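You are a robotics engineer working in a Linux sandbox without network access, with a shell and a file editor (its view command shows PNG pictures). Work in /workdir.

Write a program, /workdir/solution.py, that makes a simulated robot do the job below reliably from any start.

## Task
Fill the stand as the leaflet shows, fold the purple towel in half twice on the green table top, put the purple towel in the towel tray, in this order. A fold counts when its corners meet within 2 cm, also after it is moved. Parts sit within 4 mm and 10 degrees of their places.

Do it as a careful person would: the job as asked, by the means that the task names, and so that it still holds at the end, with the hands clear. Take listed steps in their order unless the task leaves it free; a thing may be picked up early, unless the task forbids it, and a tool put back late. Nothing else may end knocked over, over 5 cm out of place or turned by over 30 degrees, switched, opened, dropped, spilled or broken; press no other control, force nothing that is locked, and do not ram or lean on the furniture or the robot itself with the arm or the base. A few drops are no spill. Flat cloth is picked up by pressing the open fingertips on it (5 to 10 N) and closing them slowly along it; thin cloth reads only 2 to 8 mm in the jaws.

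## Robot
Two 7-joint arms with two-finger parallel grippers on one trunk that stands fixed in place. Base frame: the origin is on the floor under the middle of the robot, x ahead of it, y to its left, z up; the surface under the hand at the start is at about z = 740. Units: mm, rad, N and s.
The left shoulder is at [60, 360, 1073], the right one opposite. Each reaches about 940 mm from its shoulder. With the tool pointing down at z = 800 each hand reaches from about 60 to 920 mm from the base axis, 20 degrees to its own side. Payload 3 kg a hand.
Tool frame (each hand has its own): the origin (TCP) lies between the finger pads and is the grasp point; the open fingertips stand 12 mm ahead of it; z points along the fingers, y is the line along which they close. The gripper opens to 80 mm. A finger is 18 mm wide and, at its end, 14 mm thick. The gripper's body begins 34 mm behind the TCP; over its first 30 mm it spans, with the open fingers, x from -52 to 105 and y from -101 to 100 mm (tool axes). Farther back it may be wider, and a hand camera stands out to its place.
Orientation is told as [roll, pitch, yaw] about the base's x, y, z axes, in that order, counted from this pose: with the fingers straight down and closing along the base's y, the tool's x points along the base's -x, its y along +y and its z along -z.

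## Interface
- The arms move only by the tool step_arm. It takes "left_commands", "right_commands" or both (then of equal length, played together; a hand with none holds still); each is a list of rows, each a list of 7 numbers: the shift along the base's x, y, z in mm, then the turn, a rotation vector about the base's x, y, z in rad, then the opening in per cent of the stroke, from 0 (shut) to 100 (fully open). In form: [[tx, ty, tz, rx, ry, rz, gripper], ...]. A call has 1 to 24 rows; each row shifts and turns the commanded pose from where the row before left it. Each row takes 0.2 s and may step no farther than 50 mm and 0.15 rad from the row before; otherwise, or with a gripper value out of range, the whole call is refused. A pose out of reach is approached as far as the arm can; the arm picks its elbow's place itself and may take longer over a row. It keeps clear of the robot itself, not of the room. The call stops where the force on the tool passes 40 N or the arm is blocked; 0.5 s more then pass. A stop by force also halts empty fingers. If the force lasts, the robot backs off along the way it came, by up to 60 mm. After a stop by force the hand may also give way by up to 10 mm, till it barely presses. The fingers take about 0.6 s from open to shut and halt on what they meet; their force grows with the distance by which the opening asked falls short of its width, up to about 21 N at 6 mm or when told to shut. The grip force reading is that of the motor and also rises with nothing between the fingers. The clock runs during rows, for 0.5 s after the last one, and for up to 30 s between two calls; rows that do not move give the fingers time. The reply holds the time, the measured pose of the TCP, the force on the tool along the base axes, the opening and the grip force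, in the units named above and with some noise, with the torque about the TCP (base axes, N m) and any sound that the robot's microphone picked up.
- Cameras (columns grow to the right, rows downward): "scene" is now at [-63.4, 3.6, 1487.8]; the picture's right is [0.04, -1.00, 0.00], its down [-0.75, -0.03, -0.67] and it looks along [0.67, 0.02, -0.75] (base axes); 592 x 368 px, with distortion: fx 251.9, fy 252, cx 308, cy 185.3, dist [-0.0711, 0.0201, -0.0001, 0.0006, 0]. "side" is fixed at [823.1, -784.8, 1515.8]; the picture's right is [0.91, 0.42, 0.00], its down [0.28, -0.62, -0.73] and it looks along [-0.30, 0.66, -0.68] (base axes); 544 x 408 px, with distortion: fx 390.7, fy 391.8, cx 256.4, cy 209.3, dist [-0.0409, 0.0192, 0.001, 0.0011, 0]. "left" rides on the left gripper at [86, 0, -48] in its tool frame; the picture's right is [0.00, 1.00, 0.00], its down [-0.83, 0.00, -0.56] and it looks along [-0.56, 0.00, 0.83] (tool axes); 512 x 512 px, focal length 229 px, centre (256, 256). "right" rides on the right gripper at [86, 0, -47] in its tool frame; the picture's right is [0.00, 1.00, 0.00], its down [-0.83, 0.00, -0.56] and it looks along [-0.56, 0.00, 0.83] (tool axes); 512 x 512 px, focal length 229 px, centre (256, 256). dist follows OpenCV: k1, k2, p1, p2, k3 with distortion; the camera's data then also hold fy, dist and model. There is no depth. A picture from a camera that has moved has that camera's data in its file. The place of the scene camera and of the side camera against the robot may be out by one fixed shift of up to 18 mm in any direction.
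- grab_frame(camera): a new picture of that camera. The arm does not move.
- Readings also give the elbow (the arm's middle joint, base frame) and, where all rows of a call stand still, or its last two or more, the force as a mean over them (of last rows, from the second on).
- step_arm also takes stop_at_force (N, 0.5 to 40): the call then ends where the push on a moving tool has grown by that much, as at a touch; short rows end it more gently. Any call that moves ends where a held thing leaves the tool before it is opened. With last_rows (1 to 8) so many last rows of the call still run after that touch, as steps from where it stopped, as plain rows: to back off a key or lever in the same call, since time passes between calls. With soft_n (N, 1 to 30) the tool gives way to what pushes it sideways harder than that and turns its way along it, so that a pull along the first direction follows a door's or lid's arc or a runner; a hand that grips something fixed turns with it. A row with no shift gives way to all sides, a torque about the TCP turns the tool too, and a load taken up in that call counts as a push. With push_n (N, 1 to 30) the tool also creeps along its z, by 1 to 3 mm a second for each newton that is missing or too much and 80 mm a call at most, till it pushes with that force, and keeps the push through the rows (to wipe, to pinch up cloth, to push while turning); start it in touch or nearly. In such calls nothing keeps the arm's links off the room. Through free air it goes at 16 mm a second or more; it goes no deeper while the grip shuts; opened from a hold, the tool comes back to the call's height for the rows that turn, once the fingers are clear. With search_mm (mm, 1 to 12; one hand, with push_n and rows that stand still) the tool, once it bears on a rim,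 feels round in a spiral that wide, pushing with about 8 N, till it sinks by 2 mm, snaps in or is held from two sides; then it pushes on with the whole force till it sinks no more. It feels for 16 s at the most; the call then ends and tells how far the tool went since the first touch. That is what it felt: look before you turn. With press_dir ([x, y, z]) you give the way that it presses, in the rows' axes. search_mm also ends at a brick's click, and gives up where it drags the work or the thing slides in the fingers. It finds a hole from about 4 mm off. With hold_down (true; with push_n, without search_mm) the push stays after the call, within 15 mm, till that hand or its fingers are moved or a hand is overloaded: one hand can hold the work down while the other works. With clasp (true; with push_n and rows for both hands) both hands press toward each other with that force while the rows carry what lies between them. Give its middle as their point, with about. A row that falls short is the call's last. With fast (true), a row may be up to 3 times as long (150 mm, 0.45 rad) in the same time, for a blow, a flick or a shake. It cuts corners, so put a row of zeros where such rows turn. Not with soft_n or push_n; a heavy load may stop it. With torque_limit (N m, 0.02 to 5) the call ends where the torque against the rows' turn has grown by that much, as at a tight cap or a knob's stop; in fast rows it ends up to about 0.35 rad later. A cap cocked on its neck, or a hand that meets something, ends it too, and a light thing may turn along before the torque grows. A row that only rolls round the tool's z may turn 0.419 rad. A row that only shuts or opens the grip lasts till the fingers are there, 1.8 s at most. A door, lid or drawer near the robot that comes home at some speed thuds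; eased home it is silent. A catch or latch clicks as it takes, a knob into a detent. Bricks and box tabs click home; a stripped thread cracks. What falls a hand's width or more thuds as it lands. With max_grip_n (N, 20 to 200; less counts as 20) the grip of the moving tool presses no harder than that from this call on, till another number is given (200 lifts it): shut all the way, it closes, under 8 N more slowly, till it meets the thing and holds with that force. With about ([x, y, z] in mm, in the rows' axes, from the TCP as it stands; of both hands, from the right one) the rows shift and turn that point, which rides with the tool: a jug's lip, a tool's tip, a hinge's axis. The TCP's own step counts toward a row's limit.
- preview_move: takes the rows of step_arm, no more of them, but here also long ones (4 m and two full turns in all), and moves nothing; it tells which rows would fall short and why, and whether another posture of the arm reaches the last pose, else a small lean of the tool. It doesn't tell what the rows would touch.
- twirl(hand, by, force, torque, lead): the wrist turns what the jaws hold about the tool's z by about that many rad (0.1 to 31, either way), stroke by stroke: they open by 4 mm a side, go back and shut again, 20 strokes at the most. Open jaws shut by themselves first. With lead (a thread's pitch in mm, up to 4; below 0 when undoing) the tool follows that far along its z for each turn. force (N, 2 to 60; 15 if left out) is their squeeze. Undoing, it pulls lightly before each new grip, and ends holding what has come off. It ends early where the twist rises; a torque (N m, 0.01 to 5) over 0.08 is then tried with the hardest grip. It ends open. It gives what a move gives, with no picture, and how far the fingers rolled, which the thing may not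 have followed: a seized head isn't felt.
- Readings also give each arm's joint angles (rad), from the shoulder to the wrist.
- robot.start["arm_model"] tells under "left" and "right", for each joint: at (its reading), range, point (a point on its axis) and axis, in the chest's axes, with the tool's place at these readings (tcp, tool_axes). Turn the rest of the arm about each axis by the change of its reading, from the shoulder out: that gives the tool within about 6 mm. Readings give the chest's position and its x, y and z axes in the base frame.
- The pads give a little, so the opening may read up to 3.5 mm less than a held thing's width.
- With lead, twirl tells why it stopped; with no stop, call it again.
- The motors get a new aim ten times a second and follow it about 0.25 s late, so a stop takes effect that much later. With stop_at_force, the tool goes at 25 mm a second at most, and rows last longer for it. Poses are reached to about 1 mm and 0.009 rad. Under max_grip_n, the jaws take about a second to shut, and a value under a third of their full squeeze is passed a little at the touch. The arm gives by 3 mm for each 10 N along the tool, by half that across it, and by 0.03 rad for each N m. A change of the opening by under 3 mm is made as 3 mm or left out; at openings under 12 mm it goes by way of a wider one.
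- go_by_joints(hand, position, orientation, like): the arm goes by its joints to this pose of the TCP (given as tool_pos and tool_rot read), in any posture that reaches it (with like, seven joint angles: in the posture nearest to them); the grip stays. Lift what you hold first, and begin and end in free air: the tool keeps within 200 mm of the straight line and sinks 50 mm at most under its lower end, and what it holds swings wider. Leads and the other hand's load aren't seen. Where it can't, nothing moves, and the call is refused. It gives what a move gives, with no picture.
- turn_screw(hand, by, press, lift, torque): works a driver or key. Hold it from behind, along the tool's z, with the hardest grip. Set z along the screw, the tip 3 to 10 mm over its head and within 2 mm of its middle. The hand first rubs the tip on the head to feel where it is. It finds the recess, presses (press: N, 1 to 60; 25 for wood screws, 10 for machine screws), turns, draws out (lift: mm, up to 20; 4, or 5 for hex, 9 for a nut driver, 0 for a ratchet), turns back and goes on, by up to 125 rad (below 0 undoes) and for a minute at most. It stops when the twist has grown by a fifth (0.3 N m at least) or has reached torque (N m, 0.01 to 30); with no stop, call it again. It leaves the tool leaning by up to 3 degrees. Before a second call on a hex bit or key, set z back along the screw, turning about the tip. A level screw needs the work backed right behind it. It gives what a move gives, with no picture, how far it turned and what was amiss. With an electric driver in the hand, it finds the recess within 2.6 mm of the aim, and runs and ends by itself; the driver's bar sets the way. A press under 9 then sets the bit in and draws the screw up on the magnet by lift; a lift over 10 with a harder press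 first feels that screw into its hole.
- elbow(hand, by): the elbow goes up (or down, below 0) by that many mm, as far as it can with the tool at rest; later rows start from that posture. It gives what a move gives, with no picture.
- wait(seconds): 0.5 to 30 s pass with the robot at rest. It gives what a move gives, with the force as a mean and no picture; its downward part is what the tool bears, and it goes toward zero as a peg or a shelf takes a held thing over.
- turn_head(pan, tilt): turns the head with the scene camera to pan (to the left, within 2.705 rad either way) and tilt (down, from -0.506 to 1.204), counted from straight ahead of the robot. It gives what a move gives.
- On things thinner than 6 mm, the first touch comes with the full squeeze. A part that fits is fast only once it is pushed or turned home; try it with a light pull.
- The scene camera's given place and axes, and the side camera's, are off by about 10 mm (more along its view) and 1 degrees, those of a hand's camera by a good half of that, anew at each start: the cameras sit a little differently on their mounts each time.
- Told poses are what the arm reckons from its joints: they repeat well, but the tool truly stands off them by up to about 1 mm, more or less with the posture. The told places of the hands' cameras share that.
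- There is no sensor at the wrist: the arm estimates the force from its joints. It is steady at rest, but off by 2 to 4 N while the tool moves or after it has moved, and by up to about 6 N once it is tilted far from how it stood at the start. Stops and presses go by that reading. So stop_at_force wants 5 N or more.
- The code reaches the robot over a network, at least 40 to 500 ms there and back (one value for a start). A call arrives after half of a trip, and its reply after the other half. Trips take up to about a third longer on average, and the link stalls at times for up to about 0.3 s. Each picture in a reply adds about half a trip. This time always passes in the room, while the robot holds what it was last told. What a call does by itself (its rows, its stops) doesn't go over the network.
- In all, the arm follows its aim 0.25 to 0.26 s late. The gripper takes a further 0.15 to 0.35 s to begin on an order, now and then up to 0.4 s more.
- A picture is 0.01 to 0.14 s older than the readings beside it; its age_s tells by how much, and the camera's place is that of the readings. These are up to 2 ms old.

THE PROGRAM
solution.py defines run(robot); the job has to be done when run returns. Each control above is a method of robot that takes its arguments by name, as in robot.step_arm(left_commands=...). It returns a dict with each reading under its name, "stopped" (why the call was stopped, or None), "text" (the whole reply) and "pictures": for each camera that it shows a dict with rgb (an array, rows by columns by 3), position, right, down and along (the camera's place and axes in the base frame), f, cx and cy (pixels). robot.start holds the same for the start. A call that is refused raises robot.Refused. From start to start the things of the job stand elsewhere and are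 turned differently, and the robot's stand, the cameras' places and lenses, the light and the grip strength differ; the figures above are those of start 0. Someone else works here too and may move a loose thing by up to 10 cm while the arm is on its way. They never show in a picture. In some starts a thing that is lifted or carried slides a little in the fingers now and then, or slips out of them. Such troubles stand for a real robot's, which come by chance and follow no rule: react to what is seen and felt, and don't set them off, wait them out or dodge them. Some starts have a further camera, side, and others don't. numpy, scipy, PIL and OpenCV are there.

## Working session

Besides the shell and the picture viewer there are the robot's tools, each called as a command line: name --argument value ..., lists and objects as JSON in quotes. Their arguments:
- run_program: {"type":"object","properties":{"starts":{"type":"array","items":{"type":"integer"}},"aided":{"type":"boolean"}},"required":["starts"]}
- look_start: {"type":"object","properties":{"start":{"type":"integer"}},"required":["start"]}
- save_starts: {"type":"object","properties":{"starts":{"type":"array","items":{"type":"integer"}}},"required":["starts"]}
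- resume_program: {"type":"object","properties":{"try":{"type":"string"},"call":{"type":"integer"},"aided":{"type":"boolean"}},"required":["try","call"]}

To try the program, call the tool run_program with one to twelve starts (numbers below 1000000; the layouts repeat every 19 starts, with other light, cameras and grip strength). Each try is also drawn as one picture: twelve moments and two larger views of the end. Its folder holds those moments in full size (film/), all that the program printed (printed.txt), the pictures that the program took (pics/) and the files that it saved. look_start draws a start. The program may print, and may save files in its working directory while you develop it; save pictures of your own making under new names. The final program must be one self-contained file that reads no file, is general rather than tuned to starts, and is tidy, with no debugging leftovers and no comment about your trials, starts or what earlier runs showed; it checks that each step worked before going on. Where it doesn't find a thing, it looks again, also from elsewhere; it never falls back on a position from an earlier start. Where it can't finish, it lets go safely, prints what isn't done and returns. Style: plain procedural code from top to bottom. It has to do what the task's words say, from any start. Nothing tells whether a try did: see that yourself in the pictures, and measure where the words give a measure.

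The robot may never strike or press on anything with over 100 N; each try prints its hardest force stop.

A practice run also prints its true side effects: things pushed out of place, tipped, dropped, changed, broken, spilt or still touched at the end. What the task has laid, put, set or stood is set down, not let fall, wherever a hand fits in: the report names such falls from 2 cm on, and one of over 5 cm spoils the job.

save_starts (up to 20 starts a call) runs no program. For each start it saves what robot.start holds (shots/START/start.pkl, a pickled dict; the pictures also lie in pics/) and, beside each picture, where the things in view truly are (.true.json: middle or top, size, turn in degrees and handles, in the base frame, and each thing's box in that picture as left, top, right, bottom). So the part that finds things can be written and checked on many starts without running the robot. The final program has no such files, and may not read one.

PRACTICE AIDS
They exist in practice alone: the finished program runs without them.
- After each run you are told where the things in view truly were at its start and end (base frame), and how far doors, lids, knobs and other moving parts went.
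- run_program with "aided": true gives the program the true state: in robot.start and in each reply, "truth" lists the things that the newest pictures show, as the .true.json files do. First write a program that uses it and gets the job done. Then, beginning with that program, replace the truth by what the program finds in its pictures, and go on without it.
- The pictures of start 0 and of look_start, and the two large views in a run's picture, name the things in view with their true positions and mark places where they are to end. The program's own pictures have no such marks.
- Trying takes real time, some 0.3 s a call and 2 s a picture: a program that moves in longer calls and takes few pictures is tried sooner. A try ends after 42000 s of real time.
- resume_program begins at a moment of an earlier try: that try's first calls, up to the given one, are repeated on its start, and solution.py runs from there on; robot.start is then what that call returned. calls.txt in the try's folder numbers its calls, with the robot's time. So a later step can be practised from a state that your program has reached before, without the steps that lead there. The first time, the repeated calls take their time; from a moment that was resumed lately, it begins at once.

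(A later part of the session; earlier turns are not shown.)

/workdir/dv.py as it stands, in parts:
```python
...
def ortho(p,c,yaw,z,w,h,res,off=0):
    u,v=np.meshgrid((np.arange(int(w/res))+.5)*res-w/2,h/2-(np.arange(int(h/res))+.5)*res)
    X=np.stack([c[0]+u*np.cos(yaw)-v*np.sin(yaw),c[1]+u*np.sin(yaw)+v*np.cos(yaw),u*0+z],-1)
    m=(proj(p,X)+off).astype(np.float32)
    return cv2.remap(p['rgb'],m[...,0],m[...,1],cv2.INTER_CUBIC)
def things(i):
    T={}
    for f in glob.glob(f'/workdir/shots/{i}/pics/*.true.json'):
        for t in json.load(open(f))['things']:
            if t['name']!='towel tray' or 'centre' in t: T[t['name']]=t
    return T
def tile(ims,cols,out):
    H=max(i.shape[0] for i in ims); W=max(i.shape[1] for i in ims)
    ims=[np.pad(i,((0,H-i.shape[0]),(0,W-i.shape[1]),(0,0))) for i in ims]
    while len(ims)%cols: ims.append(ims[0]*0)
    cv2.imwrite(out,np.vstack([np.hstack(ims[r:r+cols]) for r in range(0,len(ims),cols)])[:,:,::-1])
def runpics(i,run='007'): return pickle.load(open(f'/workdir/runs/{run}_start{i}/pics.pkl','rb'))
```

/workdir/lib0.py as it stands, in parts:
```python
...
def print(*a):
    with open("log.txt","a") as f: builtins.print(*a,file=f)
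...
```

```bash
cd /workdir; cat lib0.py; cat solution.py | tail -60; ls runs; ls runs/007_start1; cat shots/0/pics/000_scene.true.json | head -150
```

```text
import numpy as np, cv2, time, os, pickle, json
from scipy.spatial.transform import Rotation as Rot
R0=np.diag([-1.,1,-1])
S={"grip":{"left":100,"right":100},"t0":time.time()}
import builtins
def print(*a):
    with open("log.txt","a") as f: builtins.print(*a,file=f)
def rot(r=0,p=0,y=0): return Rot.from_euler('xyz',[r,p,y]).as_matrix()@R0
def Rz(a): return Rot.from_rotvec([0,0,a]).as_matrix()
def pose(h):
    s=S['last']; return np.array(s[h+'_tool_pos'],float), rot(*s[h+'_tool_rot'])
def yaw_of(h):
    R=pose(h)[1]; a=np.arctan2(-R[0,1],R[1,1])
    if h=='left' and a>2.2: a-=2*np.pi
    if h=='right' and a<-2.2: a+=2*np.pi
    return a
def tilt_of(h):
    R=pose(h)[1]; return Rot.from_matrix(R@(Rz(yaw_of(h))@R0).T).as_rotvec()
def P(x,y,z,yaw=0,tx=0,ty=0): return np.array([x,y,z,yaw,tx,ty],float)
def cur(h): 
    t=tilt_of(h); return np.r_[pose(h)[0],yaw_of(h),t[0],t[1]]
def RR(q): return Rot.from_rotvec([q[4],q[5],0]).as_matrix()@Rz(q[3])@R0
def report(tag,hs):
    r=S['last']
    print(f"{r['t']:.1f}/{time.time()-S['t0']:.0f}",tag,*[f"{h[0]} {r[h+'_tool_pos']} F{r[h+'_contact_force']} g{r[h+'_finger_gap']}" for h in hs],(r['stopped'] or '')[:70])
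def play(paths,grips=None,**k):
    rows={}
    for h,path in paths.items():
        p,R=pose(h); out=[]
        for i,q in enumerate(path):
            Rn=RR(q); g=grips[h][i] if grips and h in grips else S['grip'][h]
            out.append([float(x) for x in (*(q[:3]-p),*Rot.from_matrix(Rn@R.T).as_rotvec(),g)]); p,R=q[:3],Rn
        rows[h]=out; S['grip'][h]=out[-1][6]
    n=len(out)
    for i in range(0,n,24):
        S['last']=S['robot'].step_arm(**{h+'_commands':r[i:i+24] for h,r in rows.items()},**k)
        if S['last']['stopped']: break
    report('mv',paths); return S['last']
def move(step=45,grip=None,ease=True,**ways):
    """ways: hand -> pose or list of poses (equal counts)"""
    k={a:ways.pop(a) for a in list(ways) if a not in('left','right')}
    W={h:np.vstack([cur(h),np.atleast_2d(w)]) for h,w in ways.items()}
    seg=np.max([np.maximum(np.linalg.norm(np.diff(w[:,:3],axis=0),axis=1)/step,np.linalg.norm(np.diff(w[:,3:],axis=0),axis=1)/.135) for w in W.values()],axis=0)+1e-6
    s=np.r_[0,np.cumsum(seg)]
    n=int(np.ceil(s[-1]))
    v=np.ones(n)
    if ease and n>2: v=np.r_[.35,.7,np.ones(int(np.ceil(s[-1]-2.1))),.7,.35]
    u=np.cumsum(v)/v.sum()*s[-1]
    if grip: S['grip'].update(grip)
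    return play({h:np.array([np.interp(u,s,w[:,j]) for j in range(6)]).T for h,w in W.items()},**k)
def step(hs,rows,**k):
    S['last']=S['robot'].step_arm(**{h+'_commands':[[float(x) for x in r] for r in rows] for h in hs},**k)
    for h in hs: S['grip'][h]=rows[-1][6]
    report('st',hs); return S['last']
def grab(c): return S['robot'].grab_frame(camera=c)
def truth(r):
    t=r['truth']; t=t['things'] if isinstance(t,dict) else t
    return {x['name']:x for x in t}
def towel(cam='side'):
    t=truth(grab(cam)).get('purple towel')
    if t: print('   towel',t['own_corners'],t['lies_open'],t['top_z']); return np.array(t['own_corners'])
def wrap(h,a):
    c=-0.95 if h=='left' else 1.05
    return (a-c+np.pi)%(2*np.pi)-np.pi+c
def begin(robot): S['robot']=robot; S['last']=robot.start
def pinch(targets,op=40,z0=760):
    move(grip={h:op for h in targets},**{h:[P(*t[:2],max(800,min(cur(h)[2],860)),t[2]),P(*t[:2],z0+15,t[2]),P(*t[:2],z0,t[2])] for h,t in targets.items()})
    step(list(targets),[[0,0,0,0,0,0,op]]*3,push_n=7)
    step(list(targets),[[0,0,0,0,0,0,g] for g in np.r_[np.linspace(op,0,7)[1:],0,0]],push_n=7)
def U(a): return np.array([np.cos(a),np.sin(a)])
def ang(v): return np.arctan2(v[1],v[0])
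def unit(v): return v/np.linalg.norm(v)
def edge_pinch(spots,op=32,inset=21,push=7,z0=762):
    """spots: hand -> (point on edge, inward unit, yaw)"""
    g=op/.8
    move(grip={h:g for h in spots},**{h:[P(*(p+n*inset),max(800,min(cur(h)[2],860)),y),P(*(p+n*inset),z0+12,y),P(*(p+n*inset),z0,y)] for h,(p,n,y) in spots.items()})
    step(list(spots),[[0,0,0,0,0,0,g]]*2,push_n=push)
    N=int(np.ceil(g/4.9)); rows={}
    for h,(p,n,y) in spots.items():
        d=n*(op-4)/2/N
        rows[h+'_commands']=[[0,0,0,0,0,0,g]]*2+[[float(d[0]),float(d[1]),0,0,0,0,float(g*(1-(i+1)/N))] for i in range(N)]+[[0,0,0,0,0,0,0]]*3
        S['grip'][h]=0
    S['last']=S['robot'].step_arm(**rows,push_n=push); report('pinch',spots)
def opening(hs,to=35):
    step(hs,[[0,0,0,0,0,0,g] for g in np.linspace(0,to,3)[1:]])
def towel(cam='side'):
    t=truth(grab(cam)).get('purple towel')
    if t: print('   towel',t['own_corners'],t['lies_open'],t['top_z']); return np.array(t['own_corners'])
def wrap(h,a):
    c=-0.95 if h=='left' else 1.05
    return (a-c+np.pi)%(2*np.pi)-np.pi+c
def begin(robot): S['robot']=robot; S['last']=robot.start
def pinch(targets,op=40,z0=760):
    move(grip={h:op for h in targets},**{h:[P(*t[:2],max(800,min(cur(h)[2],860)),t[2]),P(*t[:2],z0+15,t[2]),P(*t[:2],z0,t[2])] for h,t in targets.items()})
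    step(list(targets),[[0,0,0,0,0,0,op]]*3,push_n=7)
    step(list(targets),[[0,0,0,0,0,0,g] for g in np.r_[np.linspace(op,0,7)[1:],0,0]],push_n=7)
def U(a): return np.array([np.cos(a),np.sin(a)])
def ang(v): return np.arctan2(v[1],v[0])
def unit(v): return v/np.linalg.norm(v)
def edge_pinch(spots,op=32,inset=21,push=7,z0=762):
    """spots: hand -> (point on edge, inward unit, yaw)"""
    g=op/.8
    move(grip={h:g for h in spots},**{h:[P(*(p+n*inset),max(800,min(cur(h)[2],860)),y),P(*(p+n*inset),z0+12,y),P(*(p+n*inset),z0,y)] for h,(p,n,y) in spots.items()})
    step(list(spots),[[0,0,0,0,0,0,g]]*2,push_n=push)
    N=int(np.ceil(g/4.9)); rows={}
    for h,(p,n,y) in spots.items():
        d=n*(op-4)/2/N
        rows[h+'_commands']=[[0,0,0,0,0,0,g]]*2+[[float(d[0]),float(d[1]),0,0,0,0,float(g*(1-(i+1)/N))] for i in range(N)]+[[0,0,0,0,0,0,0]]*3
        S['grip'][h]=0
    S['last']=S['robot'].step_arm(**rows,push_n=push); report('pinch',spots)
def opening(hs,to=35):
    step(hs,[[0,0,0,0,0,0,g] for g in np.linspace(0,to,3)[1:]])
def prev(h,w):
    p,R=pose(h); out=[]; q0=cur(h)
    for q in np.atleast_2d(w):
        for t in (.34,.67,1):
            qq=q0+(q-q0)*t; Rn=RR(qq); out.append([float(x) for x in (*(qq[:3]-p),*Rot.from_matrix(Rn@R.T).as_rotvec(),50)]); p,R=qq[:3],Rn
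        q0=q
    return S['robot'].preview_move(**{h+'_commands':out})['text']
def view(target,yaw,pitch,dist,u=0,v=-.2):
    t=pitch*np.array([-np.sin(yaw),np.cos(yaw)]); q=P(0,0,0,yaw,*t); R=RR(q)
    d=R@unit(np.array([-.56,0,.83])+u*np.array([0,1,0])+v*np.array([-.83,0,-.56]))
    q[:3]=np.array(target)-dist*d-R@[86,0,-48]; return q
def run(robot):
    begin(robot)
    T=truth(robot.start); c=np.r_[T['guest stand']['centre'][:2],762]
    pics=[]
    def shot(h,tag):
        r=grab(h); pics.append(dict(tag=tag,hand=h,pic=r['pictures'][h],pose=pose(h),truth=r['truth']))
    x0=T['green table top']['top'][0]
    move(left=P(x0-200,260,1120,0,0,.3),right=P(x0-200,-280,1120,0,0,.3)); shot('left','over'); shot('right','over')
    for n in ('guest soap','small shampoo bottle','small bath foam bottle','small lotion bottle'):
        p=T[n]['centre']
        for yaw in (0,-1.57):
            print(n,p,yaw,prev('left',[P(p[0],p[1],900,yaw),P(p[0],p[1],756 if 'soap' in n else 805,yaw)]))
    for yaw,pitch,d in ((0,0,240),(.9,.4,220),(-.7,.55,200),(-1.57,0,240),(-2.3,.4,220),(-3.1,0,240),(-1.57,.55,150)):
        move(left=view(c,yaw,pitch,d)); shot('left','stand')
    for n in ('guest beaker','guest soap','small shampoo bottle','small bath foam bottle','small lotion bottle'):
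        p=np.r_[T[n]['centre'][:2],T[n]['foot_top_z'][1]]
        yaw=ang(p[:2]-[60,360])*.5-.5
        move(left=view(p,yaw,0,150+(50 if 'soap' in n else 0),v=-.1)); shot('left',n)
    move(left=P(400,620,1050,0))
    for yaw,pitch,u,v in ((1.57,0,0,-.1),(1.1,-.3,.5,-.5),(2.1,-.2,-.5,-.3)):
        q=view(c,yaw,pitch,380,u,v); move(right=q); shot('right','stand')
    pickle.dump(pics,open('pics.pkl','wb'))
002_start0
003_start0
004_start13
004_start14
005_start13
006_start13
007_start1
007_start10
007_start11
007_start18
007_start5
007_start6
calls.txt
film
film.png
log.txt
pics
pics.pkl
printed.txt
solution.py
{"time_s": 0.0, "things": [{"name": "guest stand", "centre": [621.0, 357.0, 751.0], "size": [128.0, 195.0, 22.0], "yaw": -34.0, "tilt": 0, "foot_top_z": [740.0, 762.0], "box": [203, 150, 259, 192]}, {"name": "guest beaker", "centre": [516.0, 108.0, 778.0], "size": [52.0, 51.0, 75.0], "yaw": -171.0, "tilt": 0, "foot_top_z": [740.0, 815.0], "box": [279, 176, 295, 199]}, {"name": "small shampoo bottle", "centre": [479.0, 258.0, 778.0], "size": [27.0, 27.0, 76.0], "yaw": 31.0, "tilt": 0, "foot_top_z": [740.0, 816.0], "box": [241, 185, 251, 203]}, {"name": "small bath foam bottle", "centre": [402.0, 232.0, 778.0], "size": [27.0, 27.0, 76.0], "yaw": 41.0, "tilt": 0, "foot_top_z": [740.0, 816.0], "box": [244, 203, 254, 220]}, {"name": "small lotion bottle", "centre": [478.0, 12.0, 778.0], "size": [27.0, 27.0, 76.0], "yaw": -44.0, "tilt": 0, "foot_top_z": [740.0, 816.0], "box": [309, 189, 317, 206]}, {"name": "guest soap", "centre": [617.0, 87.0, 751.0], "size": [64.0, 42.0, 22.0], "yaw": 84.0, "tilt": 0, "foot_top_z": [740.0, 762.0], "box": [287, 167, 304, 179]}, {"name": "purple towel", "centre": [623.0, -148.0, 761.0], "corners": [[571.0, -39.0, 752.0], [518.0, -223.0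, 743.0], [782.0, -231.0, 743.0], [706.0, -79.0, 743.0]], "top_z": 800.0, "own_corners": [[509.0, -176.0, 743.0], [607.0, -242.0, 752.0], [782.0, -231.0, 743.0], [541.0, -181.0, 800.0]], "lies_open": 0.27, "box": [326, 149, 378, 199]}, {"name": "green table top", "top": [715.0, -100.0, 740.0], "size": [1380.0, 720.0], "yaw": -90.0}, {"name": "towel tray", "top": [656.0, -424.0, 744.0], "size": [214.0, 294.0], "yaw": -77.0}, {"name": "towel tray", "centre": [656.0, -424.0, 752.0], "size": [220.0, 300.0, 25.0], "yaw": -77.0, "tilt": 0, "foot_top_z": [740.0, 765.0], "box": [382, 142, 463, 205]}, {"name": "guest stand leaflet", "centre": [883.0, 141.0, 873.0], "size": [420.0, 193.0, 265.0], "yaw": -81.0, "tilt": 0, "foot_top_z": [740.0, 1005.0], "box": [238, 73, 336, 150]}]}
```

View /workdir/start0/pics/000_scene.png

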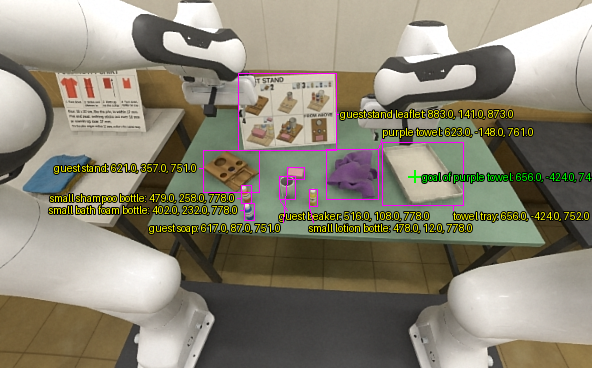

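```bash
cd /workdir; cat > t3.py <<'EOF'
from dv import *
P=runpics(10)
tile([P[k]['pic']['rgb'] for k in (0,1,2,8,9,10,11,12)],4,'v/a.png')
for i in range(19):
    T=things(i)
    f=lambda n:tuple(int(x) for x in T[n]['centre'][:2])
    print(i,'tbl',T['green table top']['top'][:2],'st',f('guest stand'),int(T['guest stand']['yaw']),'bk',f('guest beaker'),'O',f('small shampoo bottle'),'B',f('small bath foam bottle'),'Y',f('small lotion bottle'),'S',f('guest soap'),int(T['guest soap']['yaw']),'tw',f('purple towel'),'tr',f('towel tray'),'lf',f('guest stand leaflet'))
EOF
python3 t3.py
```

```text
0 tbl [715.0, -100.0] st (621, 357) -34 bk (516, 108) O (479, 258) B (402, 232) Y (478, 12) S (617, 87) 84 tw (623, -148) tr (656, -424) lf (883, 141)
1 tbl [565.0, 0.0] st (527, 441) -114 bk (437, 192) O (330, 216) B (260, 142) Y (553, 171) S (258, 316) -96 tw (488, -20) tr (429, -271) lf (805, 355)Traceback (most recent call last):
  File "/workdir/t3.py", line 7, in <module>
    print(i,'tbl',T['green table top']['top'][:2],'st',f('guest stand'),int(T['guest stand']['yaw']),'bk',f('guest beaker'),'O',f('small shampoo bottle'),'B',f('small bath foam bottle'),'Y',f('small lotion bottle'),'S',f('guest soap'),int(T['guest soap']['yaw']),'tw',f('purple towel'),'tr',f('towel tray'),'lf',f('guest stand leaflet'))
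                                                                                                                                                                                                                                                                                                                        ~^^^^^^^^^^^^^^^^^^^^^^^
  File "/workdir/t3.py", line 6, in <lambda>
    f=lambda n:tuple(int(x) for x in T[n]['centre'][:2])
                                     ~^^^
KeyError: 'guest stand leaflet'
```

View /workdir/v/a.png

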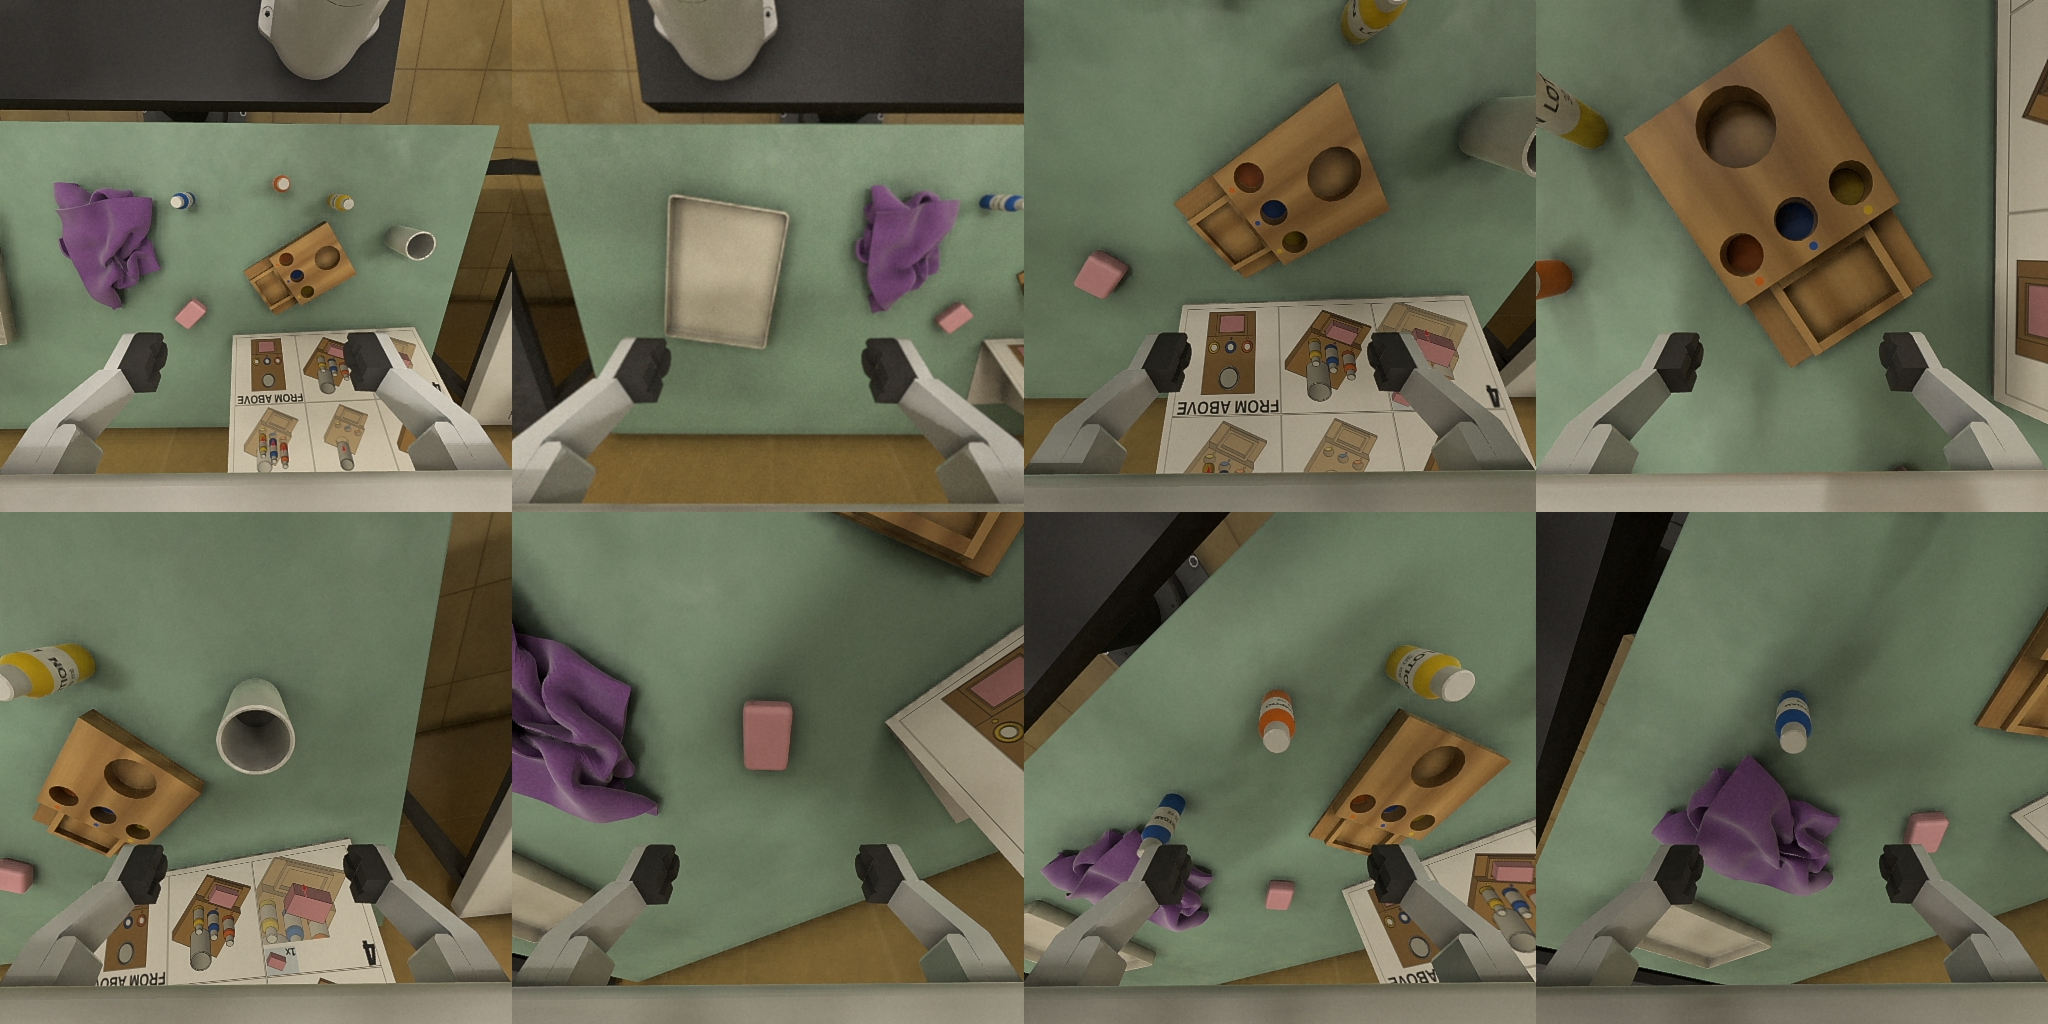

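```bash
cd /workdir; cat > t3.py <<'EOF'
from dv import *
for i in range(19):
    T=things(i)
    f=lambda n:' '.join(str(int(x)) for x in T[n]['centre'][:2]) if n in T else '?'
    y=lambda n:int(T[n]['yaw']) if n in T else '?'
    print(i,'tbl',int(T['green table top']['top'][0]),int(T['green table top']['top'][1]),'|st',f('guest stand'),y('guest stand'),'|bk',f('guest beaker'),'|O',f('small shampoo bottle'),'|B',f('small bath foam bottle'),'|Y',f('small lotion bottle'),'|S',f('guest soap'),y('guest soap'),'|tw',f('purple towel'),'|tr',f('towel tray'),y('towel tray'),'|lf',f('guest stand leaflet'))
EOF
python3 t3.py; python3 -c "
import pickle
s=pickle.load(open('/workdir/shots/0/start.pkl','rb'))
print(s.keys()); print(s['arm_model'])"
```

```text
0 tbl 715 -100 |st 621 357 -34 |bk 516 108 |O 479 258 |B 402 232 |Y 478 12 |S 617 87 84 |tw 623 -148 |tr 656 -424 -77 |lf 883 141
1 tbl 565 0 |st 527 441 -114 |bk 437 192 |O 330 216 |B 260 142 |Y 553 171 |S 258 316 -96 |tw 488 -20 |tr 429 -271 -113 |lf 805 355
2 tbl 715 -100 |st 627 390 35 |bk 691 15 |O 539 35 |B 491 101 |Y 565 182 |S 444 198 31 |tw 632 -106 |tr 603 -534 -117 |lf ?
3 tbl 665 0 |st 636 405 -123 |bk 588 121 |O 541 246 |B 394 401 |Y 632 255 |S 364 218 47 |tw 483 -21 |tr ? ? |lf ?
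4 tbl 665 -100 |st 578 378 -13 |bk 391 271 |O 376 72 |B 383 347 |Y 444 75 |S 648 208 -84 |tw 554 -137 |tr 618 -536 -106 |lf 878 249
5 tbl 765 -100 |st 643 361 -130 |bk 573 32 |O 551 128 |B 614 216 |Y 667 65 |S 759 23 -76 |tw 608 -73 |tr 668 -394 -63 |lf ?
6 tbl 715 50 |st 654 565 111 |bk 582 288 |O 635 189 |B 763 279 |Y 501 472 |S 429 442 -175 |tw 590 2 |tr 606 -257 -115 |lf ?
7 tbl 615 -100 |st 486 325 -177 |bk 642 44 |O 474 31 |B 537 160 |Y 557 103 |S 336 172 -2 |tw 474 -114 |tr 498 -409 -69 |lf 826 183
8 tbl 665 -100 |st 643 337 160 |bk 607 0 |O 703 -7 |B 520 157 |Y 391 87 |S 418 226 -68 |tw 528 -115 |tr 556 -452 -82 |lf 900 245
9 tbl 665 -50 |st 543 373 14 |bk 459 104 |O 352 170 |B 409 234 |Y 403 336 |S 557 102 100 |tw 574 -115 |tr 636 -410 -95 |lf 849 197
10 tbl 565 0 |st 473 354 34 |bk 399 549 |O 297 307 |B 326 134 |Y 328 414 |S 571 122 -43 |tw 402 -19 |tr 478 -371 -99 |lf 718 426
11 tbl 565 0 |st 526 491 123 |bk 577 168 |O 579 44 |B 447 130 |Y 349 294 |S 293 432 61 |tw 505 -19 |tr 466 -246 -87 |lf 757 350
12 tbl 715 -150 |st 561 299 -79 |bk 383 213 |O 571 80 |B 625 8 |Y 741 168 |S 444 67 -154 |tw 576 -147 |tr 561 -456 -88 |lf ?
13 tbl 615 -150 |st 540 385 173 |bk 565 142 |O 410 269 |B 301 193 |Y 349 278 |S 356 124 -114 |tw 470 -171 |tr 449 -499 -107 |lf ?
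14 tbl 665 0 |st 663 394 8 |bk 618 178 |O 525 288 |B 500 374 |Y 465 505 |S 467 192 -87 |tw 556 -87 |tr ? ? |lf 916 295
15 tbl 665 -150 |st 602 351 -101 |bk 634 189 |O 612 -38 |B 431 120 |Y 634 33 |S 491 204 105 |tw 592 -145 |tr 613 -576 -72 |lf 838 179
16 tbl 665 -50 |st 574 473 146 |bk 628 104 |O 607 198 |B 383 168 |Y 388 444 |S 415 284 54 |tw 497 -61 |tr ? ? |lf ?
17 tbl 665 -100 |st 606 298 -165 |bk 657 11 |O 365 174 |B 366 -25 |Y 532 61 |S 444 282 116 |tw 577 -92 |tr 544 -424 -99 |lf 859 264
18 tbl 715 -100 |st 626 273 -102 |bk 671 82 |O 416 327 |B 473 289 |Y 761 415 |S 433 -36 -146 |tw 557 -100 |tr 698 -479 -104 |lf 907 183
dict_keys(['stopped', 'text', 't', 'left_tool_pos', 'left_tool_rot', 'left_contact_force', 'left_wrist_torque', 'left_finger_gap', 'left_grasp_force', 'left_joint angles', 'left_elbow', 'right_tool_pos', 'right_tool_rot', 'right_contact_force', 'right_wrist_torque', 'right_finger_gap', 'right_grasp_force', 'right_joint angles', 'right_elbow', 'chest position', 'chest axes', 'head pan, tilt', 'pictures', 'arm_model'])
{'left': {'at': [0.11153, -0.16389, 0.06109, 2.23524, 0.011, 1.07076, 0.1665], 'range': [[-2.86234, 2.86234], [-1.72788, 1.72788], [-2.86234, 2.86234], [0.10472, 3.03687], [-2.86234, 2.86234], [-0.57596, 3.12414], [-3.64774, 2.07694]], 'point': [[60.0, 360.0, 0.0], [60.0, 360.0, 0.0], [8.8, 365.7, 311.8], [88.9, 351.7, 325.2], [460.0, 288.4, 213.2], [460.0, 288.4, 213.2], [546.7, 273.9, 106.1]], 'axis': [[0.0, 0.0, -1.0], [0.1112, 0.9938, 0.0], [0.1622, -0.0182, -0.9866], [0.1709, 0.9852, 0.01], [-0.8651, 0.1452, 0.4802], [0.1657, 0.9862, 0.0004], [0.0008, -0.0005, 1.0]], 'slides': [False, False, False, False, False, False, False], 'tcp': [546.7, 274.0, 6.1], 'tool_axes': [[-1.0, 0.0, 0.0008], [0.0, 1.0, 0.0005], [-0.0008, 0.0005, -1.0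]]}, 'right': {'at': [0.18483, -0.28484, 0.15917, 2.40576, 0.05166, 1.02084, 0.30875], 'range': [[-2.86234, 2.86234], [-1.72788, 1.72788], [-2.86234, 2.86234], [0.10472, 3.03687], [-2.86234, 2.86234], [-0.57596, 3.12414], [-3.64774, 2.07694]], 'point': [[60.0, -360.0, 0.0], [60.0, -360.0, 0.0], [-27.3, -376.3, 303.3], [47.1, -349.1, 326.2], [398.2, -232.0, 194.6], [398.2, -232.0, 194.6], [481.7, -205.3, 87.4]], 'axis': [[0.0, 0.0, 1.0], [-0.1838, 0.983, 0.0], [-0.2762, -0.0517, 0.9597], [-0.331, 0.9426, -0.0445], [0.8104, 0.2598, -0.5252], [-0.3056, 0.9522, -0.0006], [-0.0026, -0.0014, -1.0]], 'slides': [False, False, False, False, False, False, False], 'tcp': [481.5, -205.4, -12.6], 'tool_axes': [[-1.0, -0.0018, 0.0026], [-0.0018, 1.0, -0.0014], [-0.0026, -0.0014, -1.0]]}}
```

```bash
cd /workdir; grep -v " mv " runs/007_start1/log.txt | cut -c1-600; grep -v " mv " runs/007_start10/log.txt | cut -c1-600 | grep -i -A1 "short"; grep " mv " runs/007_start1/log.txt | cut -c1-160
```

```text
guest soap [258.0, 316.0, 751.0] 0 left hand would fall short: row 3, 4, 5, 6 (row 3: joint 2, 4 at its end (1 is at the shoulder); short by 51.0 mm and 0.07 rad; no clear posture reaches the last pose from here; it does with the tool turned by [-0.192, 0.192, 0.0] rad about the base axes)
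guest soap [258.0, 316.0, 751.0] -1.57 left hand would fall short: row 3, 4, 5, 6 (row 3: joint 2, 4 at its end (1 is at the shoulder); short by 51.0 mm and 0.314 rad; no clear posture reaches the last pose from here; it does with the tool turned by [0.0, 0.262, 0.0] rad about the base axes)
small shampoo bottle [330.0, 216.0, 778.0] 0 every row is in reach
small shampoo bottle [330.0, 216.0, 778.0] -1.57 every row is in reach
small bath foam bottle [260.0, 142.0, 778.0] 0 every row is in reach
small bath foam bottle [260.0, 142.0, 778.0] -1.57 every row is in reach
small lotion bottle [553.0, 171.0, 778.0] 0 every row is in reach
small lotion bottle [553.0, 171.0, 778.0] -1.57 every row is in reach
small shampoo bottle [297.0, 307.0, 778.0] 0 left hand would fall short: row 3, 4, 5, 6 (row 3: joint 4 at its end (1 is at the shoulder); short by 17.0 mm and 0.017 rad; another posture of the arm reaches the last pose)
small shampoo bottle [297.0, 307.0, 778.0] -1.57 left hand would fall short: row 3, 4, 5, 6 (row 3: joint 4 at its end (1 is at the shoulder); short by 17.0 mm and 0.122 rad; another posture of the arm reaches the last pose)
small bath foam bottle [326.0, 134.0, 778.0] 0 every row is in reach
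2.6/7 mv l [364.8, 260.7, 1119.5] F[0.7, -0.9, -0.4] g79.9 r [365.3, -279.5, 1119.8] F[0.9, -1.9, -1.8] g79.9 
10.5/36 mv l [520.3, 440.5, 936.4] F[0.4, 0.4, 0.5] g79.9 
14.3/48 mv l [564.7, 489.2, 903.6] F[-0.6, -0.5, 0.3] g79.9 
18.9/63 mv l [587.3, 389.2, 873.6] F[0.7, 0.9, 1.6] g79.9 
22.5/73 mv l [527.2, 448.3, 935.8] F[0.7, 0.2, -0.3] g79.9 
25.9/84 mv l [486.0, 394.6, 903.9] F[0.7, 0.9, 0.5] g79.9 
29.4/97 mv l [533.2, 441.7, 935.1] F[-0.1, -0.1, -0.7] g79.9 
33.8/112 mv l [527.5, 370.0, 824.5] F[0.8, 1.0, 1.2] g79.9 
37.4/123 mv l [448.0, 182.5, 898.3] F[0.3, 0.7, -1.0] g79.9 
42.6/139 mv l [306.2, 282.0, 892.1] F[0.7, 0.1, -0.1] g79.9 
44.8/147 mv l [341.7, 206.0, 901.0] F[-0.1, 0.6, -0.3] g79.9 
47.4/156 mv l [268.6, 130.0, 899.8] F[0.2, 0.7, -0.3] g79.9 
50.9/167 mv l [565.0, 162.2, 899.5] F[-0.1, 1.0, -0.5] g79.9 
55.2/180 mv l [399.6, 619.9, 1049.9] F[0.7, -0.4, -0.7] g79.9 
59.9/194 mv r [480.8, 170.0, 1068.8] F[-0.1, -0.5, 0.4] g79.9 
63.6/208 mv r [584.4, 270.8, 1062.4] F[-1.6, -1.3, -1.4] g79.9 
66.1/216 mv r [550.7, 275.9, 1055.9] F[-0.3, 0.3, -1.0] g79.9 
```

```bash
cd /workdir; python3 - <<'EOF'
from dv import *
P=runpics(10)
a=P[10]['pic']['rgb'][300:512,0:256]
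a=cv2.resize(a,None,fx=3,fy=3,interpolation=cv2.INTER_CUBIC)
T=things(10); t=T['towel tray']
b=ortho(P[1]['pic'],t['centre'],np.radians(t['yaw']),765,280,360,0.57)
tile([a,b],2,'v/a.png')
EOF
```

```text
(no output)
```

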